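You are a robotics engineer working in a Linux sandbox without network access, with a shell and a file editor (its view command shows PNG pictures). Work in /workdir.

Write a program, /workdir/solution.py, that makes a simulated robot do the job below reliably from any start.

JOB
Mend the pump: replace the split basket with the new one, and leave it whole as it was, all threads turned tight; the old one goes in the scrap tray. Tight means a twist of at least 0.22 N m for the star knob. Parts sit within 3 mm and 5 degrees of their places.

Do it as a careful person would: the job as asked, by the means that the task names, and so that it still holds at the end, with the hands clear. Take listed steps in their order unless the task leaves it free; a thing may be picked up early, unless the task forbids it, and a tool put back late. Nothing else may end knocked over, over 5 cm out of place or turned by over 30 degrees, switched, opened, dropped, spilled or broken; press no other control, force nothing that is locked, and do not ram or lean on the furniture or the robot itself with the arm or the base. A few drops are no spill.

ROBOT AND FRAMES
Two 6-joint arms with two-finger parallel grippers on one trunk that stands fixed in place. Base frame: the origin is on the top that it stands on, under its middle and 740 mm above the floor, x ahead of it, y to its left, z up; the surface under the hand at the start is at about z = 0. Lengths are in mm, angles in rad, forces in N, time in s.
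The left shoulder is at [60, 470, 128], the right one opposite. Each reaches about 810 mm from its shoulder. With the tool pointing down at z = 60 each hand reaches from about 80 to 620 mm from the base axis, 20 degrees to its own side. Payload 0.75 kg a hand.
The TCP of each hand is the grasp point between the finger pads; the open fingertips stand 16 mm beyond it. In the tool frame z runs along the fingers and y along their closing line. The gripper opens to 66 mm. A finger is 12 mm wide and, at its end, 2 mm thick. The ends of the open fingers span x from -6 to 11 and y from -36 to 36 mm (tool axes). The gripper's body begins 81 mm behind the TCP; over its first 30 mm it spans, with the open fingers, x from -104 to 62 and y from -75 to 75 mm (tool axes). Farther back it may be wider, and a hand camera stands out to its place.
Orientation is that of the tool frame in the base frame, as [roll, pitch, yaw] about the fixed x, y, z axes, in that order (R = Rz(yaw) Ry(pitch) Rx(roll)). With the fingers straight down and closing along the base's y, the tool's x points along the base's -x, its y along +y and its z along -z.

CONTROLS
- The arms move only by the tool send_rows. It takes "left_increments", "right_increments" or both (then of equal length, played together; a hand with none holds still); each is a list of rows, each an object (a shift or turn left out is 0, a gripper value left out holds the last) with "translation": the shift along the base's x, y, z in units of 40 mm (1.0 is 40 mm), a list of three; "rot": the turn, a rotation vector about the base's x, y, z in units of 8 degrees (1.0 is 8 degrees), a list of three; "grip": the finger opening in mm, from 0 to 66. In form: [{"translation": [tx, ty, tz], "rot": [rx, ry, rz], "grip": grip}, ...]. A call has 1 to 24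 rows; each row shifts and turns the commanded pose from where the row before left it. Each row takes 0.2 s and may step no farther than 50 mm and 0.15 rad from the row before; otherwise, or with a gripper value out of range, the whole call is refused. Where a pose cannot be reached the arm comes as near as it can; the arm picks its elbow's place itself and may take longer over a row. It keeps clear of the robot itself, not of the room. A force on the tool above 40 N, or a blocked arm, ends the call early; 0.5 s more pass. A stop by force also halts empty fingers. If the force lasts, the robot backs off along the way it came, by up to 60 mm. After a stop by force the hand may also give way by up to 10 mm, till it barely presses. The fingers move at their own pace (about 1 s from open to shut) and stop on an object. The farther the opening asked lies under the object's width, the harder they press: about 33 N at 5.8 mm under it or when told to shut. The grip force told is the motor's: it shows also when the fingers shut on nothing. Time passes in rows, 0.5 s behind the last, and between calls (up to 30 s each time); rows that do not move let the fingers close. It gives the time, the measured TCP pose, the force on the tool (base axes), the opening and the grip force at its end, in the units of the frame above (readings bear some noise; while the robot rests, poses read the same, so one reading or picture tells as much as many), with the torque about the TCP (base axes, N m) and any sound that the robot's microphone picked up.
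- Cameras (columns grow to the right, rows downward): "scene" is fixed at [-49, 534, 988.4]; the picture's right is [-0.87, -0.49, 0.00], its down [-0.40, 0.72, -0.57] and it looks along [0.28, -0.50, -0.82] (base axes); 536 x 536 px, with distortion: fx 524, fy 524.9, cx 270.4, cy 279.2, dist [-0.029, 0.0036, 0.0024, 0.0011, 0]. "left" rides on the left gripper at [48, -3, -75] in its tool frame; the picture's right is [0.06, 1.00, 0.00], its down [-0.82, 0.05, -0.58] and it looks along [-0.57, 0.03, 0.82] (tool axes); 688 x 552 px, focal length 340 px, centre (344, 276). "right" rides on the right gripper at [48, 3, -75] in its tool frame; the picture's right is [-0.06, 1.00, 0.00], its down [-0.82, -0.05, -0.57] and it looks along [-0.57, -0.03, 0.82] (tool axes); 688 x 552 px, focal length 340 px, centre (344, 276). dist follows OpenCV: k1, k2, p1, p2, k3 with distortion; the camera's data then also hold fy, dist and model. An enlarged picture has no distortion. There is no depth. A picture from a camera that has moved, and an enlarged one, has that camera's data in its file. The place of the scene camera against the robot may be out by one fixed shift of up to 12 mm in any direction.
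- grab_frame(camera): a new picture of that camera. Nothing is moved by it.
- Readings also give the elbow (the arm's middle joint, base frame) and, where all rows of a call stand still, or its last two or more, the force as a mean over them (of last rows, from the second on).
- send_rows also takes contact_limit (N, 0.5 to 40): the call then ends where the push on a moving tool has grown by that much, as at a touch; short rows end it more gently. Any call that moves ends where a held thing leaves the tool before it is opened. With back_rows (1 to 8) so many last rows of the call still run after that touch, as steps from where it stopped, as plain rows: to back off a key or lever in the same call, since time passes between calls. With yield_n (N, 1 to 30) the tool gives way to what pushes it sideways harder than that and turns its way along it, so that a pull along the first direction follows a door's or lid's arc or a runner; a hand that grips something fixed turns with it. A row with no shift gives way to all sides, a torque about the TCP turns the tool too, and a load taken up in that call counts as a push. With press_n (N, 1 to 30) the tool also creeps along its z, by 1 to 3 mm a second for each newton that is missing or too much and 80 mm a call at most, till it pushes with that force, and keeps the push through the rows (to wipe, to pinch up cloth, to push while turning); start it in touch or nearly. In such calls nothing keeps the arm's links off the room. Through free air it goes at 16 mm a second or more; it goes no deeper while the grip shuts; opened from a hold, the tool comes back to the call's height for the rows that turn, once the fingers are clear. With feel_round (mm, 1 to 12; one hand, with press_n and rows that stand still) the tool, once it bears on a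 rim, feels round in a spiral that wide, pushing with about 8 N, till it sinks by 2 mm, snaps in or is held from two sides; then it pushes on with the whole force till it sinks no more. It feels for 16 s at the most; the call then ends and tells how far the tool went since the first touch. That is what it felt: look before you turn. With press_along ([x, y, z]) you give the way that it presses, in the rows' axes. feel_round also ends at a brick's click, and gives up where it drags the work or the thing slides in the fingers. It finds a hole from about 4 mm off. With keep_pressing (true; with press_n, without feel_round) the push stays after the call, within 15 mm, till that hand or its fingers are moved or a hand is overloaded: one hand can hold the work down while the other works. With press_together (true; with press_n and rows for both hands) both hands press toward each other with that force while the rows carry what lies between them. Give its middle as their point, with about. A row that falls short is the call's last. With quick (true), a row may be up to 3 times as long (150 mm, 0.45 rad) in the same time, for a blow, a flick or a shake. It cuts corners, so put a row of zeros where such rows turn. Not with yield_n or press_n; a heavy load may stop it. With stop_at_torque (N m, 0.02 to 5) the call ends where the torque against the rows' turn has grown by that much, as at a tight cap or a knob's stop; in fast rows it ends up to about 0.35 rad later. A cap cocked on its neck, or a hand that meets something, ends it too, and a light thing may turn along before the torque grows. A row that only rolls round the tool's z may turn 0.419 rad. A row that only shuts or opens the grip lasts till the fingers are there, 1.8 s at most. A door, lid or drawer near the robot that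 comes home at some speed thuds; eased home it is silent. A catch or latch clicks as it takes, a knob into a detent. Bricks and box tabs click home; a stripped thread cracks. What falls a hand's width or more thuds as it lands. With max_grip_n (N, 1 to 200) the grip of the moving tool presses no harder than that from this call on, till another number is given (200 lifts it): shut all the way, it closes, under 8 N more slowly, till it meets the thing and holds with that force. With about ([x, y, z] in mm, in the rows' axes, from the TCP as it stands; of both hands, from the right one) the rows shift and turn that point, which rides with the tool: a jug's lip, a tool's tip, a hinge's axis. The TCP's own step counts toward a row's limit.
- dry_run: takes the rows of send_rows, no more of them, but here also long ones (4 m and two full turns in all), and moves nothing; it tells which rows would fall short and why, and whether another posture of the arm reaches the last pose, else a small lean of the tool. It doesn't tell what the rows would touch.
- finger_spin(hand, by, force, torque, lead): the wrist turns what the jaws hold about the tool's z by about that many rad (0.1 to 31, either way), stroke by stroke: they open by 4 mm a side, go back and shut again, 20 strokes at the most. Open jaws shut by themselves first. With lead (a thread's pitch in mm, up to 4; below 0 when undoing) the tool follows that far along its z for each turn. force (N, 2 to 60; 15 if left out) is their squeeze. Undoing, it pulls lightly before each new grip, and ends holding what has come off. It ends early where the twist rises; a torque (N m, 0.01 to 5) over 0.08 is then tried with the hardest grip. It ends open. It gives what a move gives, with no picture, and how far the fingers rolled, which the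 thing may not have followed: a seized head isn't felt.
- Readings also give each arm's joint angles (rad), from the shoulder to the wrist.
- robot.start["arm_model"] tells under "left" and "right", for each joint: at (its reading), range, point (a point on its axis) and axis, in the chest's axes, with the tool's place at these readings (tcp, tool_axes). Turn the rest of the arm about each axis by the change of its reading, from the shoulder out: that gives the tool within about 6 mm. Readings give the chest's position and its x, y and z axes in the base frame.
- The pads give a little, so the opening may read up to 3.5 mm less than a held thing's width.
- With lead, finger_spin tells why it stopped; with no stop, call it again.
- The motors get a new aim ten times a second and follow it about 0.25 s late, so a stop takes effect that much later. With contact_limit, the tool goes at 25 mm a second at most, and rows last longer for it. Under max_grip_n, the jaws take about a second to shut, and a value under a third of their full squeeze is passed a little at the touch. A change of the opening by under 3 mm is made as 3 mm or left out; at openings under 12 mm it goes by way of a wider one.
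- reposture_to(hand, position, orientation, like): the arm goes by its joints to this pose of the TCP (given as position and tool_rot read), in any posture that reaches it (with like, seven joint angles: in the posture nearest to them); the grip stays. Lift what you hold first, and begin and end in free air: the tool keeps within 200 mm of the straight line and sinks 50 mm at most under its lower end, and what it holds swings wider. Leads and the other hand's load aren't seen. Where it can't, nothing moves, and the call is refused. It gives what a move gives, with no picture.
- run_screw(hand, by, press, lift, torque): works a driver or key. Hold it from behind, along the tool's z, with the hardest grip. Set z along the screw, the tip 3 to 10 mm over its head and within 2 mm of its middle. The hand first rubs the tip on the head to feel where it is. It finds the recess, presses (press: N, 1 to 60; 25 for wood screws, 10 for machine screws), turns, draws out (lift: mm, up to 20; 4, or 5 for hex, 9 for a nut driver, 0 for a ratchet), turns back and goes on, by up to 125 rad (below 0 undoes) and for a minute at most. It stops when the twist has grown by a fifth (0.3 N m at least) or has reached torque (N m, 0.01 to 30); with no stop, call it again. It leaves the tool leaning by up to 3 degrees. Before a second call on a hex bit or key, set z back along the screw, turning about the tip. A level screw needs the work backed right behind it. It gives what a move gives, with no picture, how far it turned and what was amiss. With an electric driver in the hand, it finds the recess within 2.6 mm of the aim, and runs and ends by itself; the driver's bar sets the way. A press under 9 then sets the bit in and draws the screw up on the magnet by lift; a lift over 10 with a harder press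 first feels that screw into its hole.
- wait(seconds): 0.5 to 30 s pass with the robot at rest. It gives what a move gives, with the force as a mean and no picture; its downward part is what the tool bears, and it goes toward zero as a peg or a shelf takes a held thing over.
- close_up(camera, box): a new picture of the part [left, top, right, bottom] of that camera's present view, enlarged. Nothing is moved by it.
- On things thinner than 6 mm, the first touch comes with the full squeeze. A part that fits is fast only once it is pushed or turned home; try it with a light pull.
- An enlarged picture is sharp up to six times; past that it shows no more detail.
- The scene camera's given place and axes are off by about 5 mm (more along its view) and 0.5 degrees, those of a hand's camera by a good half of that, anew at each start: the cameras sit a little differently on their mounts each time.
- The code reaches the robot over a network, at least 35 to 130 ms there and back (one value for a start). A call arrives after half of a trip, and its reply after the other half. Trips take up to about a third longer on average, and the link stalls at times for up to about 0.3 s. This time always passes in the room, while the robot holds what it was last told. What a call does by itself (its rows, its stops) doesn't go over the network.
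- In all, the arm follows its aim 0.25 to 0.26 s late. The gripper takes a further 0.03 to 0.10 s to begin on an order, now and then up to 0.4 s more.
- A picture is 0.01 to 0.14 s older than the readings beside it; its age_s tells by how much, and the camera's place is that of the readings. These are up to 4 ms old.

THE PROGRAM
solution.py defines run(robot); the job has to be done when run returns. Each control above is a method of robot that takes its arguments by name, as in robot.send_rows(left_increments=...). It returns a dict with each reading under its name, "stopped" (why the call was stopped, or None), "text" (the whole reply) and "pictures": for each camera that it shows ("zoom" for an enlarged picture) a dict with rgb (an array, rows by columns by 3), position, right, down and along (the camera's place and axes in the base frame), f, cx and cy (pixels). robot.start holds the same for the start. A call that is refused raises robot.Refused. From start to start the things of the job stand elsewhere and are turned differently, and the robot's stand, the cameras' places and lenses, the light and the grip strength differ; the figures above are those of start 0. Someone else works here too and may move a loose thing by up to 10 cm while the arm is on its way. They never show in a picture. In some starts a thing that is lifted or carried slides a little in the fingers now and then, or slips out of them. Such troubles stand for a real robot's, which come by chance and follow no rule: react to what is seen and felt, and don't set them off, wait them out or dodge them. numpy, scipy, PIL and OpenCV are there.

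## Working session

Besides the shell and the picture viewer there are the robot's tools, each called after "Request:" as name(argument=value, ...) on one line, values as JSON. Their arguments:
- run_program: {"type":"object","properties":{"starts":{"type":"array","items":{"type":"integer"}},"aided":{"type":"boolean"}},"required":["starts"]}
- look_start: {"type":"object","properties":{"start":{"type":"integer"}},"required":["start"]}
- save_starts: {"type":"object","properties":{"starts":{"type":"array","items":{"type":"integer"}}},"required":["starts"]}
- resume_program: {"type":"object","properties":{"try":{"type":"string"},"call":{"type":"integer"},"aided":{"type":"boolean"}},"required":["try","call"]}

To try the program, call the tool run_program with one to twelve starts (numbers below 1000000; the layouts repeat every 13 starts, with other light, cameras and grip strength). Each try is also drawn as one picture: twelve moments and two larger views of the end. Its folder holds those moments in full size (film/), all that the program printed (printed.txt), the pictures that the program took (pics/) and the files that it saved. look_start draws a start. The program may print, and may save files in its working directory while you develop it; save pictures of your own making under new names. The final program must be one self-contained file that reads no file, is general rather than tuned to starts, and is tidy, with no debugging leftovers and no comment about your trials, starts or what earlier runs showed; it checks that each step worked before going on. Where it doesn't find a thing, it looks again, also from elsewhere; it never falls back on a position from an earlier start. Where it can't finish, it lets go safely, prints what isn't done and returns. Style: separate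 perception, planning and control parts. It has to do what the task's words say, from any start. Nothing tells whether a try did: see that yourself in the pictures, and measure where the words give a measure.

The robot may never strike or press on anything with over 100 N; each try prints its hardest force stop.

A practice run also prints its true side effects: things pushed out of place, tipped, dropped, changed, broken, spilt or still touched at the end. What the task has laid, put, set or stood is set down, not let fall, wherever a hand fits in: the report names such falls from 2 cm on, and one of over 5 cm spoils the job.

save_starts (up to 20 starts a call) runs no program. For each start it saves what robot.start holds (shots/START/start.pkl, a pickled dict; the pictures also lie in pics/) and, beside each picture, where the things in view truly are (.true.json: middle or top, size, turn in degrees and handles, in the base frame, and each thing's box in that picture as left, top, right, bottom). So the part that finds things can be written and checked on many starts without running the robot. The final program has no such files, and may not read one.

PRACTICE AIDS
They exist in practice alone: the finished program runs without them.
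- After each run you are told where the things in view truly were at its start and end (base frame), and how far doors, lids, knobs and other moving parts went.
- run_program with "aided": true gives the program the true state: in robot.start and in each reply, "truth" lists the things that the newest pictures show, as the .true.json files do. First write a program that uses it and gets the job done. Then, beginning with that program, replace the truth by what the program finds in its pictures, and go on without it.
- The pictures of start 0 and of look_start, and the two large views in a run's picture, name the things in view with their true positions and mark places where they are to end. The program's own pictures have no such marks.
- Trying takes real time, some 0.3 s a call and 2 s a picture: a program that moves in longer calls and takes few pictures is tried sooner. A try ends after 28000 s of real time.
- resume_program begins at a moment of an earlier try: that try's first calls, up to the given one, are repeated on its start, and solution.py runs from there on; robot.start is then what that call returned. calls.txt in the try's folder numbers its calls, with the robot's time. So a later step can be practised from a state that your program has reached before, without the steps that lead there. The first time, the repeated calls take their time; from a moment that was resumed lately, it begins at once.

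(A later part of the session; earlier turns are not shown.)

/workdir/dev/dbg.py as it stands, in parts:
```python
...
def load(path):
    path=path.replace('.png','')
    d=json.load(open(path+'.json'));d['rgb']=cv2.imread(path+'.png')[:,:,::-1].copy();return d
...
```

Request:
run_program(starts=[91,92,93,94,95,96,97,98,99,100,102,103], aided=true)

```text
start 91: the program ran to its end; ended at 1581 s after 662 calls; force stops 0; side effects: none; picture: runs/030_start91/film.png
truly, at the start (base frame, mm): pool pump middle [240.0, -79.0, 117.0], turned -102.0 degrees; new basket middle [305.0, -381.0, 64.0], turned -6.0 degrees; strainer lid middle [255.0, -8.0, 184.0], turned -102.0 degrees; clamp bar middle [255.0, -8.0, 216.0], turned -12.0 degrees; star knob middle [173.0, 10.0, 237.0], turned -102.0 degrees; star knob middle [337.0, -25.0, 237.0], turned -102.0 degrees; split basket middle [255.0, -8.0, 117.0], turned -102.0 degrees; scrap tray top [300.0, 235.0, 4.0], turned -90.0 degrees; garden sliding door middle [467.0, 813.0, 394.0], slid to 1250.0 (shut 0.0, open 1250.0); scrap tray middle [300.0, 235.0, 18.0], turned -90.0 degrees; leaflet middle [529.0, 191.0, 133.0], turned -92.0 degrees
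truly, at the end (base frame, mm): pool pump middle [240.0, -79.0, 117.0], turned -102.0 degrees; new basket middle [255.0, -7.0, 117.0], turned -97.0 degrees; strainer lid middle [255.0, -7.0, 184.0], turned -103.0 degrees; clamp bar middle [255.0, -6.0, 216.0], turned -12.0 degrees; star knob middle [173.0, 10.0, 237.0], turned -121.0 degrees; star knob middle [337.0, -25.0, 237.0], turned -49.0 degrees; split basket middle [302.0, 236.0, 68.0], turned -44.0 degrees; scrap tray middle [300.0, 235.0, 18.0], turned -90.0 degrees; leaflet middle [529.0, 191.0, 133.0], turned -92.0 degrees
truly, parts that move: garden sliding door slides from 0 (shut) to 1250 (open) mm: 1250 at the start, 1250 to 1250 on the way, 1250 at the end
real 1841 steps left 0

start 92: the program ran to its end; ended at 1080 s after 570 calls; force stops 0; side effects: none; picture: runs/030_start92/film.png
truly, at the start (base frame, mm): pool pump middle [179.0, 27.0, 117.0], turned -92.0 degrees; new basket middle [367.0, -331.0, 64.0], turned -114.0 degrees; strainer lid middle [183.0, 100.0, 184.0], turned -92.0 degrees; clamp bar middle [183.0, 100.0, 216.0], turned -2.0 degrees; star knob middle [99.0, 103.0, 237.0], turned -92.0 degrees; star knob middle [266.0, 96.0, 237.0], turned -92.0 degrees; split basket middle [183.0, 100.0, 117.0], turned -92.0 degrees; scrap tray top [420.0, -12.0, 4.0], turned 120.0 degrees
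truly, at the end (base frame, mm): pool pump middle [179.0, 28.0, 117.0], turned -93.0 degrees; new basket middle [183.0, 99.0, 117.0], turned -93.0 degrees; strainer lid middle [182.0, 101.0, 184.0], turned -94.0 degrees; clamp bar middle [182.0, 101.0, 216.0], turned -3.0 degrees; star knob middle [99.0, 105.0, 237.0], turned -72.0 degrees; star knob middle [267.0, 96.0, 237.0], turned -62.0 degrees; split basket middle [419.0, -17.0, 68.0], turned -54.0 degrees; scrap tray top [420.0, -12.0, 4.0], turned 120.0 degrees; garden sliding door middle [567.0, 763.0, 394.0], slid to 1250.0 (shut 0.0, open 1250.0)
truly, parts that move: garden sliding door slides from 0 (shut) to 1250 (open) mm: 1250 at the start, 1250 to 1250 on the way, 1250 at the end
real 1281 steps left 0

start 93: the program ran to its end; ended at 1941 s after 790 calls; force stops 0; side effects: none; picture: runs/030_start93/film.png
truly, at the start (base frame, mm): pool pump middle [328.0, -125.0, 117.0], turned -146.0 degrees; new basket middle [263.0, -365.0, 64.0], turned 88.0 degrees; strainer lid middle [388.0, -84.0, 184.0], turned -146.0 degrees; clamp bar middle [388.0, -84.0, 216.0], turned -56.0 degrees; star knob middle [341.0, -14.0, 237.0], turned -146.0 degrees; star knob middle [436.0, -153.0, 237.0], turned -146.0 degrees; split basket middle [388.0, -84.0, 117.0], turned -146.0 degrees; scrap tray top [400.0, 185.0, 4.0], turned -90.0 degrees; garden sliding door middle [567.0, 763.0, 394.0], slid to 1250.0 (shut 0.0, open 1250.0); leaflet middle [612.0, 310.0, 133.0], turned -92.0 degrees; scrap tray middle [400.0, 185.0, 18.0], turned -90.0 degrees
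truly, at the end (base frame, mm): pool pump middle [328.0, -127.0, 117.0], turned -146.0 degrees; new basket middle [389.0, -85.0, 117.0], turned 35.0 degrees; strainer lid middle [388.0, -85.0, 184.0], turned -146.0 degrees; clamp bar middle [389.0, -86.0, 216.0], turned -57.0 degrees; star knob middle [342.0, -16.0, 237.0], turned -99.0 degrees; star knob middle [435.0, -156.0, 237.0], turned -164.0 degrees; split basket middle [402.0, 187.0, 68.0], turned -41.0 degrees; leaflet middle [612.0, 310.0, 133.0], turned -92.0 degrees
truly, parts that move: garden sliding door slides from 0 (shut) to 1250 (open) mm: 1250 at the start, 1250 to 1250 on the way, 1250 at the end
real 2259 steps left 0

start 94: the program ran to its end; ended at 1147 s after 576 calls; force stops 0; side effects: none; picture: runs/030_start94/film.png
truly, at the start (base frame, mm): pool pump middle [199.0, -110.0, 117.0], turned -98.0 degrees; new basket middle [459.0, -138.0, 64.0], turned 78.0 degrees; strainer lid middle [209.0, -38.0, 184.0], turned -98.0 degrees; clamp bar middle [209.0, -38.0, 216.0], turned -8.0 degrees; star knob middle [126.0, -27.0, 237.0], turned -98.0 degrees; star knob middle [292.0, -49.0, 237.0], turned -98.0 degrees; split basket middle [209.0, -38.0, 117.0], turned -98.0 degrees; scrap tray top [431.0, 130.0, 4.0], turned 73.0 degrees; leaflet middle [644.0, 360.0, 133.0], turned -91.0 degrees
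truly, at the end (base frame, mm): pool pump middle [199.0, -111.0, 117.0], turned -98.0 degrees; new basket middle [209.0, -38.0, 117.0], turned 82.0 degrees; strainer lid middle [208.0, -39.0, 184.0], turned -97.0 degrees; clamp bar middle [209.0, -38.0, 216.0], turned -8.0 degrees; star knob middle [125.0, -28.0, 237.0], turned -77.0 degrees; star knob middle [292.0, -50.0, 237.0], turned -2.0 degrees; split basket middle [435.0, 131.0, 68.0], turned -43.0 degrees; leaflet middle [644.0, 360.0, 133.0], turned -91.0 degrees
real 1411 steps left 0

start 95: the program ran to its end; ended at 1395 s after 613 calls; force stops 0; side effects: none; picture: runs/030_start95/film.png
truly, at the start (base frame, mm): pool pump middle [236.0, -118.0, 117.0], turned -82.0 degrees; new basket middle [340.0, -390.0, 64.0], turned -94.0 degrees; strainer lid middle [226.0, -46.0, 184.0], turned -82.0 degrees; clamp bar middle [226.0, -46.0, 216.0], turned 8.0 degrees; star knob middle [143.0, -57.0, 237.0], turned -82.0 degrees; star knob middle [310.0, -35.0, 237.0], turned -82.0 degrees; split basket middle [226.0, -46.0, 117.0], turned -82.0 degrees; scrap tray top [400.0, 185.0, 4.0], turned -90.0 degrees; garden sliding door middle [567.0, 763.0, 394.0], slid to 1250.0 (shut 0.0, open 1250.0); leaflet middle [617.0, 316.0, 133.0], turned -88.0 degrees; scrap tray middle [400.0, 185.0, 18.0], turned -90.0 degrees
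truly, at the end (base frame, mm): pool pump middle [234.0, -119.0, 117.0], turned -82.0 degrees; new basket middle [224.0, -46.0, 117.0], turned 98.0 degrees; strainer lid middle [224.0, -47.0, 184.0], turned -81.0 degrees; clamp bar middle [223.0, -46.0, 216.0], turned 8.0 degrees; star knob middle [141.0, -59.0, 237.0], turned -54.0 degrees; star knob middle [307.0, -34.0, 237.0], turned -31.0 degrees; split basket middle [402.0, 187.0, 68.0], turned -40.0 degrees; scrap tray top [400.0, 185.0, 4.0], turned -90.0 degrees; garden sliding door middle [567.0, 763.0, 394.0], slid to 1250.0 (shut 0.0, open 1250.0); leaflet middle [617.0, 316.0, 133.0], turned -88.0 degrees
truly, parts that move: garden sliding door slides from 0 (shut) to 1250 (open) mm: 1250 at the start, 1250 to 1250 on the way, 1250 at the end
real 1685 steps left 0

start 96: the program ran to its end; ended at 1351 s after 565 calls; force stops 0; side effects: none; picture: runs/030_start96/film.png
truly, at the start (base frame, mm): pool pump middle [191.0, -97.0, 117.0], turned -85.0 degrees; new basket middle [431.0, -334.0, 64.0], turned -77.0 degrees; strainer lid middle [184.0, -24.0, 184.0], turned -85.0 degrees; clamp bar middle [184.0, -24.0, 216.0], turned 5.0 degrees; star knob middle [101.0, -32.0, 237.0], turned -85.0 degrees; star knob middle [268.0, -16.0, 237.0], turned -85.0 degrees; split basket middle [184.0, -24.0, 117.0], turned -85.0 degrees; scrap tray top [400.0, 185.0, 4.0], turned -90.0 degrees; garden sliding door middle [567.0, 763.0, 394.0], slid to 1250.0 (shut 0.0, open 1250.0); scrap tray middle [400.0, 185.0, 18.0], turned -90.0 degrees
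truly, at the end (base frame, mm): pool pump middle [191.0, -97.0, 117.0], turned -84.0 degrees; new basket middle [184.0, -24.0, 117.0], turned 105.0 degrees; strainer lid middle [183.0, -23.0, 184.0], turned -85.0 degrees; clamp bar middle [183.0, -24.0, 216.0], turned 5.0 degrees; star knob middle [100.0, -33.0, 237.0], turned -105.0 degrees; star knob middle [267.0, -16.0, 237.0], turned -106.0 degrees; split basket middle [401.0, 184.0, 68.0], turned -40.0 degrees
truly, parts that move: garden sliding door slides from 0 (shut) to 1250 (open) mm: 1250 at the start, 1250 to 1250 on the way, 1250 at the end
real 1666 steps left 0

start 97: the program ran to its end; ended at 1441 s after 630 calls; force stops 0; side effects: none; picture: runs/030_start97/film.png
truly, at the start (base frame, mm): pool pump middle [272.0, -103.0, 117.0], turned -85.0 degrees; new basket middle [339.0, -468.0, 64.0], turned -84.0 degrees; strainer lid middle [265.0, -30.0, 184.0], turned -85.0 degrees; clamp bar middle [265.0, -30.0, 216.0], turned 5.0 degrees; star knob middle [182.0, -38.0, 237.0], turned -85.0 degrees; star knob middle [349.0, -22.0, 237.0], turned -85.0 degrees; split basket middle [265.0, -30.0, 117.0], turned -85.0 degrees; scrap tray top [400.0, 185.0, 4.0], turned -90.0 degrees; garden sliding door middle [567.0, 763.0, 394.0], slid to 1250.0 (shut 0.0, open 1250.0); scrap tray middle [400.0, 185.0, 18.0], turned -90.0 degrees
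truly, at the end (base frame, mm): pool pump middle [271.0, -103.0, 117.0], turned -84.0 degrees; new basket middle [264.0, -30.0, 117.0], turned 96.0 degrees; strainer lid middle [263.0, -30.0, 184.0], turned -85.0 degrees; clamp bar middle [264.0, -31.0, 216.0], turned 5.0 degrees; star knob middle [180.0, -39.0, 237.0], turned -86.0 degrees; star knob middle [347.0, -22.0, 237.0], turned -55.0 degrees; split basket middle [398.0, 183.0, 68.0], turned -39.0 degrees; garden sliding door middle [567.0, 763.0, 394.0], slid to 1250.0 (shut 0.0, open 1250.0)
truly, parts that move: garden sliding door slides from 0 (shut) to 1250 (open) mm: 1250 at the start, 1250 to 1250 on the way, 1250 at the end
real 1740 steps left 0

start 98: the program ran to its end; ended at 1436 s after 626 calls; force stops 0; side effects: none; picture: runs/030_start98/film.png
truly, at the start (base frame, mm): pool pump middle [278.0, -112.0, 117.0], turned -39.0 degrees; new basket middle [382.0, -446.0, 64.0], turned 80.0 degrees; strainer lid middle [222.0, -66.0, 184.0], turned -39.0 degrees; clamp bar middle [222.0, -66.0, 216.0], turned 51.0 degrees; star knob middle [169.0, -131.0, 237.0], turned -39.0 degrees; star knob middle [275.0, -1.0, 237.0], turned -39.0 degrees; split basket middle [222.0, -66.0, 117.0], turned -39.0 degrees; scrap tray top [400.0, 185.0, 4.0], turned -90.0 degrees; garden sliding door middle [567.0, 763.0, 394.0], slid to 1250.0 (shut 0.0, open 1250.0); scrap tray middle [400.0, 185.0, 18.0], turned -90.0 degrees
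truly, at the end (base frame, mm): pool pump middle [277.0, -112.0, 117.0], turned -39.0 degrees; new basket middle [220.0, -67.0, 117.0], turned -36.0 degrees; strainer lid middle [220.0, -67.0, 184.0], turned -39.0 degrees; clamp bar middle [219.0, -67.0, 216.0], turned 51.0 degrees; star knob middle [168.0, -132.0, 237.0], turned 7.0 degrees; star knob middle [273.0, -1.0, 237.0], turned -37.0 degrees; split basket middle [397.0, 183.0, 68.0], turned -69.0 degrees; garden sliding door middle [567.0, 763.0, 394.0], slid to 1250.0 (shut 0.0, open 1250.0)
truly, parts that move: garden sliding door slides from 0 (shut) to 1250 (open) mm: 1250 at the start, 1250 to 1250 on the way, 1250 at the end
real 1711 steps left 0

start 99: the program ran to its end; ended at 1851 s after 726 calls; force stops 0; side effects: none; picture: runs/030_start99/film.png
truly, at the start (base frame, mm): pool pump middle [261.0, -70.0, 117.0], turned -90.0 degrees; new basket middle [76.0, -212.0, 64.0], turned 17.0 degrees; strainer lid middle [261.0, 3.0, 184.0], turned -90.0 degrees; clamp bar middle [261.0, 3.0, 216.0], turned 0.0 degrees; star knob middle [177.0, 3.0, 237.0], turned -90.0 degrees; star knob middle [345.0, 3.0, 237.0], turned -90.0 degrees; split basket middle [261.0, 3.0, 117.0], turned -90.0 degrees; scrap tray top [250.0, 235.0, 4.0], turned -90.0 degrees; leaflet middle [463.0, 339.0, 133.0], turned -87.0 degrees; garden sliding door middle [417.0, 813.0, 394.0], slid to 1250.0 (shut 0.0, open 1250.0); scrap tray middle [250.0, 235.0, 18.0], turned -90.0 degrees
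truly, at the end (base frame, mm): pool pump middle [259.0, -70.0, 117.0], turned -89.0 degrees; new basket middle [258.0, 4.0, 117.0], turned -89.0 degrees; strainer lid middle [258.0, 3.0, 184.0], turned -90.0 degrees; clamp bar middle [258.0, 3.0, 216.0], turned 1.0 degrees; star knob middle [174.0, 1.0, 237.0], turned -122.0 degrees; star knob middle [342.0, 4.0, 237.0], turned -78.0 degrees; split basket middle [241.0, 235.0, 68.0], turned -51.0 degrees; leaflet middle [420.0, 416.0, 133.0], turned -91.0 degrees; garden sliding door middle [417.0, 813.0, 394.0], slid to 1250.0 (shut 0.0, open 1250.0); scrap tray middle [240.0, 238.0, 18.0], turned -91.0 degrees
truly, parts that move: garden sliding door slides from 0 (shut) to 1250 (open) mm: 1250 at the start, 1250 to 1250 on the way, 1250 at the end
real 2254 steps left 0

start 100: the program ran to its end; ended at 1072 s after 580 calls; force stops 1, the hardest at 44 N; side effects: none; picture: runs/030_start100/film.png
truly, at the start (base frame, mm): pool pump middle [186.0, 13.0, 117.0], turned -88.0 degrees; new basket middle [383.0, -212.0, 64.0], turned -4.0 degrees; strainer lid middle [184.0, 86.0, 184.0], turned -88.0 degrees; clamp bar middle [184.0, 86.0, 216.0], turned 2.0 degrees; star knob middle [100.0, 83.0, 237.0], turned -88.0 degrees; star knob middle [268.0, 88.0, 237.0], turned -88.0 degrees; split basket middle [184.0, 86.0, 117.0], turned -88.0 degrees; scrap tray top [400.0, 285.0, 4.0], turned -90.0 degrees; scrap tray middle [400.0, 285.0, 18.0], turned -90.0 degrees
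truly, at the end (base frame, mm): pool pump middle [186.0, 13.0, 117.0], turned -88.0 degrees; new basket middle [184.0, 85.0, 117.0], turned -89.0 degrees; strainer lid middle [184.0, 85.0, 184.0], turned -140.0 degrees; clamp bar middle [183.0, 87.0, 216.0], turned 2.0 degrees; star knob middle [100.0, 83.0, 237.0], turned -109.0 degrees; star knob middle [268.0, 88.0, 237.0], turned -68.0 degrees; split basket middle [400.0, 286.0, 68.0], turned -58.0 degrees; scrap tray top [400.0, 285.0, 4.0], turned -90.0 degrees; scrap tray middle [400.0, 285.0, 18.0], turned -90.0 degrees
truly, parts that move: garden sliding door slides from 0 (shut) to 1250 (open) mm: 1250 at the start, 1250 to 1250 on the way, 1250 at the end
real 1338 steps left 0

start 102: the program ran to its end; ended at 1097 s after 555 calls; force stops 0; side effects: none; picture: runs/030_start102/film.png
truly, at the start (base frame, mm): pool pump middle [250.0, 153.0, 117.0], turned 135.0 degrees; new basket middle [-44.0, 135.0, 64.0], turned -27.0 degrees; strainer lid middle [302.0, 102.0, 184.0], turned 135.0 degrees; clamp bar middle [302.0, 102.0, 216.0], turned -135.0 degrees; star knob middle [361.0, 161.0, 237.0], turned 135.0 degrees; star knob middle [243.0, 42.0, 237.0], turned 135.0 degrees; split basket middle [302.0, 102.0, 117.0], turned 135.0 degrees; scrap tray top [0.0, -185.0, 4.0], turned 90.0 degrees
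truly, at the end (base frame, mm): pool pump middle [250.0, 153.0, 117.0], turned 135.0 degrees; new basket middle [301.0, 103.0, 117.0], turned -44.0 degrees; strainer lid middle [303.0, 102.0, 184.0], turned 135.0 degrees; clamp bar middle [302.0, 103.0, 216.0], turned -135.0 degrees; star knob middle [361.0, 162.0, 237.0], turned 129.0 degrees; star knob middle [243.0, 42.0, 237.0], turned 165.0 degrees; split basket middle [-1.0, -185.0, 68.0], turned 73.0 degrees; scrap tray top [0.0, -185.0, 4.0], turned 90.0 degrees
real 1354 steps left 0

start 103: the program ran to its end; ended at 1027 s after 561 calls; force stops 0; side effects: none; picture: runs/030_start103/film.png
truly, at the start (base frame, mm): pool pump middle [179.0, 60.0, 117.0], turned -83.0 degrees; new basket middle [376.0, -27.0, 64.0], turned 12.0 degrees; strainer lid middle [170.0, 132.0, 184.0], turned -83.0 degrees; clamp bar middle [170.0, 132.0, 216.0], turned 7.0 degrees; star knob middle [87.0, 122.0, 237.0], turned -83.0 degrees; star knob middle [253.0, 142.0, 237.0], turned -83.0 degrees; split basket middle [170.0, 132.0, 117.0], turned -83.0 degrees; scrap tray top [400.0, 285.0, 4.0], turned -90.0 degrees; scrap tray middle [400.0, 285.0, 18.0], turned -90.0 degrees
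truly, at the end (base frame, mm): pool pump middle [178.0, 60.0, 117.0], turned -83.0 degrees; new basket middle [170.0, 132.0, 117.0], turned -83.0 degrees; strainer lid middle [170.0, 133.0, 184.0], turned -83.0 degrees; clamp bar middle [169.0, 133.0, 216.0], turned 7.0 degrees; star knob middle [86.0, 123.0, 237.0], turned -36.0 degrees; star knob middle [253.0, 143.0, 237.0], turned 72.0 degrees; split basket middle [401.0, 285.0, 68.0], turned -28.0 degrees; scrap tray top [400.0, 285.0, 4.0], turned -90.0 degrees; scrap tray middle [400.0, 285.0, 18.0], turned -90.0 degrees; leaflet middle [650.0, 365.0, 133.0], turned -85.0 degrees
truly, parts that move: garden sliding door slides from 0 (shut) to 1250 (open) mm: 1250 at the start, 1250 to 1250 on the way, 1250 at the end
real 1270 steps left 0
```

```bash
cd /workdir && for s in 91 92 93 94 95 96 97 98 99 100 102 103; do echo "--- $s"; grep -E "!!|WATCH|FOLLOWED|FAILED|TRACK|INSPECT|seated False|Traceback|Error" runs/030_start$s/notes.txt | grep -v "torque grew" | grep -v "WATCH" | uniq | sed -E 's/ +/ /g; s/; the commanded.*//' | cut -c1-150 | head -20; done
```

```text
--- 91
 126 !! Mishap send stopped in row 10 (right hand): the held thing left the tool
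 308 !! Mishap see_closely the new basket is not where it was
 310 # TRACK new basket
 314 INSPECT True standing
 453 !! Mishap send stopped in row 10 (right hand): the held thing left the tool
 583 !! Mishap send stopped in row 9 (left hand): the held thing left the tool
--- 92
 144 !! Mishap send stopped in row 9 (left hand): the held thing left the tool
 413 !! Mishap send stopped in row 9 (left hand): the held thing left the tool
 500 !! Mishap send stopped in row 9 (left hand): the held thing left the tool
--- 93
 550 !! Mishap send stopped in row 11 (right hand): the held thing left the tool
 700 !! Mishap send stopped in row 9 (right hand): the held thing left the tool
--- 94
 359 !! Mishap send stopped in row 9 (right hand): the held thing left the tool
 498 !! Mishap send stopped in row 9 (right hand): the held thing left the tool
--- 95
 188 !! Mishap send stopped in row 9 (right hand): the held thing left the tool
 431 !! Mishap send stopped in row 10 (right hand): the held thing left the tool
 542 !! Mishap send stopped in row 10 (right hand): the held thing left the tool
--- 96
 391 !! Mishap send stopped in row 10 (right hand): the held thing left the tool
 495 !! Mishap send stopped in row 9 (right hand): the held thing left the tool
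--- 97
 181 !! Mishap send stopped in row 9 (right hand): the held thing left the tool
 431 !! Mishap send stopped in row 9 (right hand): the held thing left the tool
 559 !! Mishap send stopped in row 10 (right hand): the held thing left the tool
--- 98
 114 !! Mishap send stopped in row 10 (left hand): the held thing left the tool
 123 !! Mishap send stopped in row 11 (left hand): the held thing left the tool
 189 !! Mishap send stopped in row 9 (right hand): the held thing left the tool
 440 !! Mishap send stopped in row 10 (left hand): the held thing left the tool
 556 !! Mishap send stopped in row 9 (right hand): the held thing left the tool
--- 99
 450 !! Mishap send stopped in row 11 (left hand): the held thing left the tool
 572 !! Mishap send stopped in row 8 (right hand): the held thing left the tool
--- 100
 311 !! Mishap send stopped in row 5 (left hand): the force on the tool passed its limit at 44 N (the readings are from after the stop)
 328 # TRACK strainer lid
 332 INSPECT True standing
 433 !! Mishap send stopped in row 9 (left hand): the held thing left the tool
 511 !! Mishap send stopped in row 9 (left hand): the held thing left the tool
--- 102
 394 !! Mishap send stopped in row 8 (left hand): the held thing left the tool
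 482 !! Mishap send stopped in row 9 (left hand): the held thing left the tool
--- 103
 124 !! Mishap send stopped in row 9 (left hand): the held thing left the tool
 278 !! Mishap send stopped in row 11 (left hand): the held thing left the tool
 284 # TRACK new basket
 288 INSPECT True standing
 409 !! Mishap send stopped in row 9 (left hand): the held thing left the tool
 492 !! Mishap send stopped in row 9 (left hand): the held thing left the tool
```

```bash
cd /workdir && sed -n '/===== new basket seat/,/===== clamp bar seat/p' runs/030_start96/notes.txt | grep -vE "swept|  ->  " | sed -E 's/ +/ /g' | cut -c1-170 | head -60; grep -E "WATCH (leaf|scrap)" runs/030_start99/notes.txt
```

```text
 265 ===== new basket seat t 650.0 real 766
 266 plan right tilt 12 cost 20 None
 266 # find pump
 269 match right (1.5, 0.5) 0.87/216 [ 0.1 -0. -0.1 0. -0.1 -0.1] pic 63
 269 pump [189.8 -26.9 0. -84.5 0. ] true [([417.0, 422.0, 26.0], -17.0, 0)] [([191.0, -97.0, 117.0], -85.0, 0)]
 269 # find new basket
 271 match right (12, 5) 0.89/160 [ 1.3 0.9 -0.4 -0. -0. -0.2] pic 64
 271 match right (12, 5) 0.89/160 [ 1.3 0.9 -0.4 -0. -0. -0.2] pic 64
 271 new basket believed [ 435.6 -335.8 63. 102.9 0. ] true [([431.0, -334.0, 64.0], -77.0, 0)]
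 271 plan right tilt 12 cost 20 None
 271 # take right
 271 # reach right
 274 match right (4, 2) 0.81/125 [-0.7 -0.5 -1.1 0.2 0.5 0.3] pic 65
 274 new basket believed [ 435.9 -336.5 63. 103.2 0. ] true [([431.0, -334.0, 64.0], -77.0, 0)]
 274 settled p [ 435.1 -328.2 155.5] [ 0.6 2.5 0.9 -0.2 -0.8 -0.2] F [2.2, 1.5, 0.8] tw -0.00 w 25.4 0.1
 275 settled p [ 436.9 -337.4 120.5] [ 0.6 0.4 0.1 0.1 -0. 0.4] F [-1.0, -1.1, -0.7] tw 0.04 w 25.4 0.1
 276 clasp p [ 436.5 -337.2 120.8] F [-1.1, -1.2, 0.2] tw -0.02 w 7.8 32.5
 277 lifted p [ 436.9 -336.2 182.4] F [1.8, 0.9, 0.2] tw -0.00 w 7.8 32.7
 278 fit part 0.62/81 [ 0. -0.3 0. 0. -0. -0.2] pic 66
 278 held new basket [ 437.1 -335.3 124.9 102.7 0.5] true [([432.0, -332.0, 125.0], -77.0, 0)] hold [ 25.6 -0.1 117.7]
 281 # fit_on right
 282 fit part 0.77/81 [ 0.1 0.4 0. 0.3 -0. 0.1] pic 68
 282 held new basket [187.8 -27.5 255.4 -84.7 0.2] true [([182.0, -25.0, 257.0], 96.0, 1)] hold [ 25.3 -0.3 117.7]
 282 match right (1.5, 0.5) 0.91/43 [ 0.1 0.4 0. 0. -0. -0. ] pic 68
 282 settled p [187.7 -26.4 312.8] [-1.8 -0.9 0. -0. 0.2 -0.2] F [0.2, -1.8, -2.0] tw -0.00 w 7.8 33.1
 284 fit part 0.78/81 [-0.1 -0. 0. -0.1 0. 0.1] pic 69
 284 held new basket [189.3 -26.2 136.5 -84.3 0.2] true [([183.0, -24.0, 137.0], 96.0, 1)] hold [ 25.3 -0.2 117.7]
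 284 match right (1.5, 0.5) 0.92/52 [ 0.3 0.3 0.6 0.1 -0. -0.1] pic 69
 284 settled p [189.2 -25.1 193.3] [-0.6 0.6 0.9 -0.2 0.2 0.4] F [-0.6, -0.1, -2.2] tw -0.01 w 7.8 33.1
 293 lowered -0.9 p [190. -24.9 172.5] [ 0.3 0.8 -0.9 0.7 -0.2 -0. ] F [0.3, 1.2, 5.0] tw -0.00 w 7.8 33.4
 296 WATCH new basket [ 431. -334. 64.] -> [184. -23. 117.] 96.0 0
 298 match right (1.5, 0.5) 0.97/155 [ 0.4 0.5 -0.1 0.1 -0.1 -0. ] pic 70
 298 fit part 0.84/155 [ 0. 1.8 -1.4 0.3 0. 0.6] pic 70
 298 on pump True
 298 seated True [-1.8 0.2 53. 0.6 0. ]
 298 new basket believed [190.1 -25. 116. -84. 0. ] true [([184.0, -23.0, 117.0], 96.0, 0)]
 298 ===== strainer lid seat t 713.2 real 842
 299 plan left tilt 16 cost 18 None
 299 # find pump
 302 match left (1.5, 0.5) 0.91/402 [-0.4 -0.4 -0.1 -0. 0. 0.1] pic 72
 302 pump [189.8 -27. 0. -84.5 0. ] true [([417.0, 422.0, 26.0], -17.0, 0)] [([191.0, -97.0, 117.0], -85.0, 0)]
 302 # find strainer lid
 304 match left (12, 5) 0.90/160 [ 0.8 0.1 1.1 0. -0.2 0. ] pic 73
 304 strainer lid believed [422.7 419.3 25.5 -17.1 0. ] true [([417.0, 422.0, 26.0], -17.0, 0)]
 304 plan left tilt 16 cost 18 None
 304 # take left
 304 # reach left
 307 match left (4, 2) 0.93/108 [-0.1 -0.1 0.3 0.1 0.1 -0. ] pic 74
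 307 strainer lid believed [422.6 419.2 25.5 -17.1 0. ] true [([417.0, 422.0, 26.0], -17.0, 0)]
 307 settled p [414.2 420.8 85.3] [ 0.9 0.4 -0.2 -0. -0.1 0.1] F [2.3, -0.2, -0.3] tw -0.01 w 51.8 0.0
 308 settled p [423.2 418.3 52.5] [ 0.4 -0.9 0.6 0.2 -0. -0.1] F [-0.2, -0.7, -0.7] tw -0.00 w 51.8 0.1
 309 clasp p [423.1 418.5 52.4] F [1.7, -0.9, -0.1] tw 0.02 w 34.6 33.0
 310 lifted p [422.4 419.1 91.8] F [-1.2, 0.4, -3.2] tw -0.01 w 34.6 33.5
 311 fit part 0.88/73 [ 0.3 0. 0.1 -0.1 -0.1 0. ] pic 75
 311 held strainer lid [421.9 419.3 64.9 -17. 0.2] true [([416.0, 422.0, 65.0], -17.0, 0)] hold [14.9 -0.1 50.3]
 314 # fit_on left
 315 fit part 0.89/74 [ 0. -0. -0.1 0.1 0.1 0. ] pic 77
 315 held strainer lid [191.3 -26.6 271.4 -84.2 0.1] true [([185.0, -24.0, 271.0], -85.0, 0)] hold [14.9 -0.1 50.3]
 315 match left (1.5, 0.5) 0.96/25 [ 0.1 0.2 -0.1 0. -0. -0. ] pic 77
 315 settled p [191.3 -27.1 298.5] [ 1.5 0.2 0. -0. 0.1 0.3] F [-1.0, 3.3, -4.0] tw -0.02 w 34.6 33.1
 137        WATCH leaflet [463. 339. 133.] -> [420. 416. 133.] -91.0 0
 137        WATCH scrap tray [250. 235.  18.] -> [240. 238.  18.] -91.0 0
```

```bash
cd /workdir && cat > /tmp/ts.py <<'E'
import pickle,sys
L=pickle.load(open(f'/workdir/runs/{sys.argv[1]}/log.pkl','rb'));last=None
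for n,name,k,r in L:
    T=r.get('truth')
    if T is None: continue
    T=T['things'] if isinstance(T,dict) else T
    c=[(t.get('centre'),t['yaw'],t.get('tilt')) for t in T if t['name']==sys.argv[2] and 'centre' in t]
    if c and c!=last: print(n,c);last=c
E
python3 /tmp/ts.py 030_start96 "new basket" | tail -12;  python3 /tmp/ts.py 030_start91 "new basket" | tail -8; grep "=====" runs/030_start96/notes.txt | tail -4; sed -n '/^ 12[5-9]/,/^ 139/p' runs/030_start99/notes.txt | grep -v settled| sed -E 's/ +/ /g' | cut -c1-150 | tail -14; echo; sed -n '/^ 30[0-9]/,/^ 328/p' runs/030_start100/notes.txt | sed -E 's/ +/ /g' | cut -c1-170 | head -40
```

```text
285 [([184.0, -24.0, 134.0], 96.0, 1)]
286 [([183.0, -26.0, 130.0], 96.0, 1)]
287 [([184.0, -25.0, 129.0], 96.0, 1)]
288 [([183.0, -25.0, 124.0], 95.0, 1)]
289 [([184.0, -24.0, 122.0], 95.0, 0)]
290 [([184.0, -26.0, 120.0], 96.0, 1)]
291 [([184.0, -24.0, 117.0], 96.0, 0)]
292 [([184.0, -23.0, 117.0], 96.0, 0)]
386 [([184.0, -24.0, 117.0], 96.0, 0)]
440 [([184.0, -25.0, 117.0], 92.0, 0)]
452 [([185.0, -24.0, 117.0], 105.0, 0)]
510 [([184.0, -24.0, 117.0], 105.0, 0)]
337 [([255.0, -9.0, 128.0], -102.0, 1)]
338 [([255.0, -9.0, 124.0], -102.0, 1)]
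339 [([255.0, -9.0, 121.0], -102.0, 1)]
340 [([255.0, -9.0, 118.0], -102.0, 1)]
341 [([255.0, -9.0, 117.0], -102.0, 0)]
342 [([255.0, -8.0, 117.0], -102.0, 0)]
343 [([256.0, -8.0, 117.0], -102.0, 0)]
495 [([255.0, -7.0, 117.0], -97.0, 0)]
 298  ===== strainer lid seat t 713.2 real 842
 329  ===== clamp bar seat t 771.6 real 919
 365  ===== star knob seat t 832.6 real 1004
 466  ===== star knob seat t 1171.1 real 1458

 300 lowered 14.2 p [171.4 56.6 223.4] [-1.6 1.9 14.2 -0.7 -0.1 -0.2] F [-3.7, 7.5, 17.9] tw -0.02 w 34.6 32.6
 300 settled p [171.4 56.6 223.4] [-1.6 1.9 0. -0.7 -0.1 -0.2] F [-3.7, 7.5, 17.9] tw -0.02 w 34.6 32.6
 302 fit part 0.94/82 [-1.2 0.4 1.1 0.2 1. 0. ] pic 79
 302 held strainer lid [170. 57.6 198.9 -83.6 1. ] true [([174.0, 63.0, 199.0], -86.0, 1)] hold [ 4.4 0. 50. ]
 302 match left (1.5, 0.5) 0.00/0 [0. 0. 0. 0. 0. 0.] pic 79
 302 -> None err [-8.3 -6. 1. -1.3 1.6 -0. ]
 308 settled p [176.3 55.8 223. ] [ 1.2 2.6 4.8 -0.2 -0.3 0.2] F [-3.4, 15.1, 18.3] tw -0.09 w 34.6 32.8
 311 REPLY send_rows ['stopped in row 5 (left hand): the force on the tool passed its limit at 44 N (the readings are from after the stop); the commanded pose is now the 
 311 !! Mishap send stopped in row 5 (left hand): the force on the tool passed its limit at 44 N (the readings are from after the stop); the commanded pose is now the mea
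 311 # EMPTY HAND
 317 lifted p [180.1 51.2 281. ] F [0.4, -3.7, 1.0] tw 0.03 w 35.0 32.9
 318 fit part 0.53/81 [ 1.5 -3.3 4. -2.4 -0.5 -0. ] pic 80
 318 held strainer lid [179.5 51.3 260.4 -83.3 0.5] true [([181.0, 59.0, 259.0], -93.0, 5)] hold [ 1.2 -1.7 46.1]
 320 swept left 3 p [419.5 502.6 71. ] [ -1.1 2.2 -15.2 0.1 1.2 0.3] F [1.7, 1.4, -2.9] tw 0.02 w 34.6 32.8
 321 # set_down left
 322 fit part 0.90/93 [-3. 1.5 -7. 1.6 -2.9 -0. ] pic 82
 322 held strainer lid [414.1 503. 43.3 -42.1 2.3] true [([410.0, 513.0, 44.0], -50.0, 2)] hold [ 4. -0.2 53.2]
 325 lowered -0.6 p [426.4 500.9 52.5] [ 0.3 0.5 -0.5 0.2 -0.6 -0.2] F [-7.0, -0.7, 22.2] tw -0.11 w 34.6 33.0
 328 # TRACK strainer lid
```

```bash
cd /workdir && sed -n '/===== strainer lid seat/,/^ 300/p' runs/030_start100/notes.txt | sed -E 's/ +/ /g' | cut -c1-190 | head -40; grep -E "^ 1(2[0-9]|3[0-9]) " runs/030_start99/notes.txt | sed -E 's/ +/ /g' | cut -c1-150 | tail -22
```

```text
 271 ===== strainer lid seat t 519.4 real 565
 272 plan left tilt 0 cost 2 None
 272 # find pump
 273 swept right 1 p [ 298.3 -469.7 347.8] [-1.7 0.3 2.8 0.1 -0.6 -0. ] F [-0.8, 0.2, -1.8] tw -0.03 w 25.7 0.0
 274 swept left 1 p [169.9 114.3 375.1] [-0.5 0.5 1.4 0.1 0. 0.1] F [-0.7, 3.6, -4.7] tw -0.02 w 25.7 0.2
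 275 match left (1.5, 0.5) 0.88/396 [-0.2 -0.4 -0.2 -0. 0. -0.2] pic 72
 275 -> [180.5 80.5 0. -89.5 0. ] err [-7. -5.4 0.8 -1.3 1.3 -0.9]
 275 pump [180.5 80.5 0. -89.5 0. ] true [([416.0, 510.0, 26.0], -41.0, 0)] [([186.0, 13.0, 117.0], -88.0, 0)]
 275 # find strainer lid
 276 swept left 1 p [396. 498.1 247.6] [-0.5 0.1 1.2 0.1 -0.2 -0. ] F [1.0, 0.7, 0.6] tw -0.05 w 25.7 0.0
 277 match left (12, 5) 0.90/159 [-0. -0.2 0.8 0. -0.2 -0. ] pic 73
 277 -> [420.7 499.8 0. -42.2 0. ] err [ 4.3 -10.4 0. -1.9 -1. -0. ]
 277 strainer lid believed [420.7 499.8 25.5 -42.2 0. ] true [([416.0, 510.0, 26.0], -41.0, 0)]
 277 plan left tilt 0 cost 2 None
 277 # take left
 277 # reach left
 279 swept left 1 p [423.1 499.7 86.4] [-0.1 -0.2 -0.1 0. -0.2 0.1] F [1.5, 0.2, -0.6] tw -0.04 w 51.8 0.0
 280 match left (4, 2) 0.90/116 [ 0.4 0.2 0.2 -0.1 0.1 0. ] pic 74
 280 -> [421. 500. 0. -42.2 0. ] err [ 4.7 -10.3 -0.1 -1.7 -1. 0.9]
 280 strainer lid believed [421. 500. 25.5 -42.2 0. ] true [([416.0, 510.0, 26.0], -41.0, 0)]
 280 settled p [423. 499.7 86.3] [-0.6 -0.5 -0.2 0. -0.2 0.1] F [1.5, 0.2, -0.6] tw -0.04 w 51.8 0.0
 281 settled p [423.5 499.5 51.2] [-0. -0.7 -0.3 0. -0.1 0.2] F [2.1, 0.4, -0.8] tw 0.00 w 51.8 0.1
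 282 clasp p [423.4 499.6 51.2] F [2.6, 0.9, -0.5] tw -0.04 w 35.0 32.9
 283 lifted p [422. 498.7 90.1] F [-0.7, -0.1, -2.7] tw -0.02 w 35.0 32.6
 284 fit part 0.94/83 [ 0.2 0.1 -0.2 -0.1 0. 0. ] pic 75
 284 held strainer lid [419.8 498.6 64.2 -42.3 0.1] true [([415.0, 508.0, 64.0], -41.0, 0)] hold [ 2.2 0.1 51.3]
 286 swept left 3 p [182.1 78.5 298.2] [ 0.1 -0.5 0.2 0.1 0.1 -0.2] F [1.9, -1.5, 0.3] tw 0.01 w 35.0 32.4
 287 # fit_on left
 288 fit part 0.96/83 [-0. 0. -0. -0. 0. 0.] pic 77
 288 held strainer lid [180.6 80.1 272.3 -89.8 0.1] true [([184.0, 85.0, 273.0], -89.0, 0)] hold [ 2.2 0.1 51.4]
 288 match left (1.5, 0.5) 0.00/0 [0. 0. 0. 0. 0. 0.] pic 77
 288 -> None err [-7.7 -5.9 1. -1.4 1.5 -0.4]
 288 match left (12, 5) 0.59/46 [ -9.2 -24.8 -0.3 0. 0. 6. ] pic 77
 288 -> [171.6 55.8 0. -83.5 0. ] err [-7.7 -5.9 0.9 -1.4 1.5 -0.5]
 289 settled p [173.3 54.8 298.5] [ 0. 0.5 0.4 -0.2 0.1 -0.1] F [-0.6, 0.2, -0.4] tw 0.01 w 35.0 32.2
 291 fit part 0.96/82 [-0.6 0.9 0.2 1.3 0.9 -0. ] pic 78
 291 held strainer lid [171.1 55.9 205.7 -83.6 0.5] true [([175.0, 61.0, 206.0], -83.0, 0)] hold [ 3.2 0.5 51.2]
 291 match left (1.5, 0.5) 0.00/0 [0. 0. 0. 0. 0. 0.] pic 78
 291 -> None err [-8.3 -6. 1.1 -1.3 1.6 -0.1]
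 297 settled p [171.2 56.5 223.6] [-1.8 1.9 4.4 -0.1 -0.1 -0.2] F [-4.2, 10.8, 5.8] tw -0.10 w 34.6 33.5
 120 comes_off True p [354.5 10. 282.3] F [3.5, -5.9, 3.6] tw 0.01 w 37.7 25.7
 121 fit part 0.82/56 [-0. 0.1 2.1 0.7 0.7 2.6] pic 25
 121 held star knob [355.9 8.1 271.9 -41.1 1. ] true [([177.0, 3.0, 237.0], -90.0, 0), ([346.0, 1.0, 273.0], -42.0, 1)] hold [ 7.7 -0.1 22.7]
 122 swept left 3 p [496.7 18.7 60.4] [-1.4 -3. -3.5 -0.1 0.2 -0.1] F [4.1, -3.8, 0.0] tw -0.06 w 37.7 25.7
 123 # set_down left
 124 fit part 0.87/54 [ 0.1 -0. 0.2 -0.2 -0.2 -0.1] pic 27
 124 held star knob [498.5 17.1 50.2 -29.4 0.3] true [([177.0, 3.0, 237.0], -90.0, 0), ([487.0, 7.0, 51.0], -31.0, 1)] hold [ 7.6 -0. 22.6]
 131 lowered 0.9 p [498.6 20. 24.6] [ 0.3 -1.6 0.9 -0.4 -0. 0.1] F [-2.0, 1.5, 0.5] tw -0.02 w 37.7 25.8
 134 WATCH star knob [345. 3. 237.] -> [488. 8. 15.] -31.0 0
 135 match left (4, 2) 0.91/88 [-0.5 0.1 0.6 -0.1 0. -0.2] pic 28
 135 -> [499.9 18.4 0. -29.3 0. ] err [ 5.9 0.9 0.7 2.4 -4.2 -3.1]
 135 star knob believed [499.9 18.4 13.4 -29.3 0. ] true [([177.0, 3.0, 237.0], -90.0, 0), ([488.0, 8.0, 15.0], -31.0, 0)]
 135 ===== star knob table t 396.2 real 507
 136 plan right tilt 6 cost 19 None
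 136 # find pump
 137 WATCH leaflet [463. 339. 133.] -> [420. 416. 133.] -91.0 0
 137 WATCH scrap tray [250. 235. 18.] -> [240. 238. 18.] -91.0 0
 138 swept left 2 p [297.5 467.4 346.8] [-2.5 -2.5 1.8 -0.2 -0.7 -0.1] F [-0.3, 0.5, 0.1] tw -0.01 w 55.6 0.0
 139 swept right 1 p [240.4 -62.5 360.7] [ 0.5 0.5 1.8 0.2 -0. -0.2] F [1.3, 0.9, 1.7] tw -0.02 w 66.0 0.0
```

```bash
cd /workdir && grep -E "^ 4(3[3-9]|4[0-9]|5[0-9]|6[0-6]) " runs/030_start96/notes.txt | sed -E 's/ +/ /g' | cut -c1-170 | grep -v "fit part"; python3 /tmp/ts.py 030_start96 "pool pump" | tail -8; for s in 92 93 94 95 97 98 99 100 102 103; do python3 /tmp/ts.py 030_start$s "new basket" | tail -3 | tr '\n' ' '; echo; done
```

```text
 433 stroke 1.05 -> 2.10 False z225.9 p [273.9 -18.6 253.1] [ 1. 0.1 1.3 -0.2 0.2 -0. ] F [-1.9, -5.5, 0.4] tw 0.05 w 38.1 9.7
 435 settled p [273.6 -18.2 252.6] [-0.3 0.9 0.8 0.2 -0. -0.2] F [-2.0, -3.7, -2.4] tw -0.01 w 55.0 0.1
 436 stroke 1.05 -> 2.09 False z225.4 p [274.5 -18.5 252.3] [ 1.6 0.2 0.9 -0.2 -0.1 0. ] F [0.2, -4.2, -0.9] tw 0.02 w 38.1 9.2
 438 settled p [273.6 -19.7 253.1] [-0.3 -0.5 1.7 0.2 -0.1 -0.1] F [-1.6, -1.8, -1.8] tw -0.02 w 55.0 0.1
 439 stroke 1.05 -> 2.10 False z225.0 p [273.2 -18.7 252.7] [ 0.3 -0. 1.7 -0.4 -0.3 0. ] F [-0.3, -6.1, -2.1] tw -0.00 w 38.1 9.2
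 440 settled p [273.8 -18.1 250.3] [-0.1 1.1 -0.7 0.3 -0.1 -0.1] F [2.9, 5.3, 2.5] tw -0.01 w 55.0 0.1
 441 stroke 1.05 -> 2.09 False z224.6 p [274. -18.5 250.4] [ 1.1 0.2 -0.2 -0.3 -0.3 0. ] F [-0.4, -3.0, -0.2] tw -0.00 w 38.1 9.8
 443 star knob believed [273.7 -18.6 238.1 -99.8 0. ] true [([277.0, -539.0, 15.0], -169.0, 0), ([268.0, -16.0, 239.0], -100.0, 0)]
 443 pump true [([191.0, -97.0, 117.0], -84.0, 0)]
 445 settled p [273.6 -18.8 250. ] [-0.4 0.4 -0.6 -0.1 -0.1 -0. ] F [1.6, 3.0, 1.4] tw 0.03 w 55.0 0.1
 446 stroke 1.05 -> 2.09 False z224.2 p [274. -18.7 251.6] [ 1. -0. 1.5 -0.1 0.1 -0. ] F [-0.1, -3.3, 0.1] tw -0.01 w 38.1 9.6
 448 settled p [273.9 -18.7 250.7] [-0.1 0.5 0.6 -0.1 -0.4 0.1] F [-2.7, -4.0, -3.3] tw -0.00 w 55.0 0.0
 449 stroke 1.05 -> 2.10 False z223.8 p [274.1 -18.6 250.5] [ 1.1 0.1 0.7 -0.6 0.4 -0. ] F [-1.5, -5.3, -4.9] tw 0.04 w 38.1 9.7
 451 settled p [273.9 -19.6 252. ] [-0.1 -0.4 2.3 -0.1 -0.2 -0.2] F [-2.5, -5.0, -1.9] tw -0.03 w 55.0 0.0
 452 REPLY send_rows ['stopped in row 22 (right hand): the torque grew by the amount asked; the commanded pose is now the measured one']
 452 stroke 1.05 -> 2.07 True z223.4 p [273.6 -18.7 251.9] [ 0.6 0. 2.6 -0.6 0.1 -0. ] F [-1.6, -6.0, -3.3] tw -0.06 w 38.1 9.9
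 452 # tighten swing 1.05
 455 star knob believed [273.7 -18.5 236.8 -98.2 0. ] true [([277.0, -539.0, 15.0], -169.0, 0), ([268.0, -16.0, 237.0], -98.0, 0)]
 455 pump true [([191.0, -97.0, 117.0], -84.0, 0)]
 455 settled p [273. -19.7 249.7] [-0.4 -0.5 0.4 -0.5 -0.4 0. ] F [0.4, -2.6, -1.6] tw 0.00 w 55.0 0.0
 457 tw 0.20
 458 tw 0.26
 459 tw 0.27
 460 tw 0.32
 461 tw 0.39
 462 tw 0.44
 465 swept right 1 p [255.5 -58.8 352.1] [ 0.6 -0.5 -2. 0.1 0. 0. ] F [1.3, 0.1, -1.5] tw 0.01 w 55.7 0.1
 466 match right (1.5, 0.5) 0.67/117 [-0.5 -0.4 0.1 -0.1 0. -0. ] pic 102
 466 -> [189.9 -26.5 0. -84.4 0. ] err [ 5.9 0.6 0.5 -0. -2.1 -0.8]
 466 on pump True
 466 seated True [ 0.3 83.6 223. -21.3 0. ]
 466 star knob believed [ 273.1 -18.7 236.4 -105.7 0. ] true [([277.0, -539.0, 15.0], -169.0, 0), ([268.0, -16.0, 237.0], -106.0, 0)]
 466 ===== star knob seat t 1171.1 real 1458
1 [([191.0, -97.0, 117.0], -85.0, 0)]
385 [([191.0, -97.0, 117.0], -84.0, 0)]
319 [([183.0, 99.0, 117.0], -93.0, 0)] 320 [([182.0, 99.0, 117.0], -93.0, 0)] 407 [([183.0, 99.0, 117.0], -93.0, 0)] 
667 [([389.0, -86.0, 117.0], 34.0, 0)] 745 [([389.0, -85.0, 117.0], 34.0, 0)] 770 [([389.0, -85.0, 117.0], 35.0, 0)] 
426 [([210.0, -38.0, 117.0], 81.0, 0)] 512 [([210.0, -38.0, 117.0], 82.0, 0)] 518 [([209.0, -38.0, 117.0], 82.0, 0)] 
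426 [([226.0, -45.0, 117.0], 98.0, 0)] 536 [([225.0, -45.0, 117.0], 98.0, 0)] 567 [([224.0, -46.0, 117.0], 98.0, 0)] 
330 [([265.0, -29.0, 117.0], 96.0, 0)] 556 [([265.0, -30.0, 117.0], 96.0, 0)] 568 [([264.0, -30.0, 117.0], 96.0, 0)] 
504 [([221.0, -67.0, 117.0], -36.0, 0)] 550 [([221.0, -67.0, 117.0], -37.0, 0)] 571 [([220.0, -67.0, 117.0], -36.0, 0)] 
604 [([260.0, 4.0, 117.0], -89.0, 0)] 647 [([259.0, 4.0, 117.0], -89.0, 0)] 676 [([258.0, 4.0, 117.0], -89.0, 0)] 
462 [([184.0, 85.0, 117.0], -89.0, 0)] 505 [([184.0, 84.0, 117.0], -89.0, 0)] 529 [([184.0, 85.0, 117.0], -89.0, 0)] 
295 [([302.0, 102.0, 117.0], -44.0, 0)] 391 [([301.0, 102.0, 117.0], -44.0, 0)] 509 [([301.0, 103.0, 117.0], -44.0, 0)] 
311 [([170.0, 133.0, 117.0], -83.0, 1)] 312 [([170.0, 131.0, 117.0], -83.0, 0)] 314 [([170.0, 132.0, 117.0], -83.0, 0)] 
```

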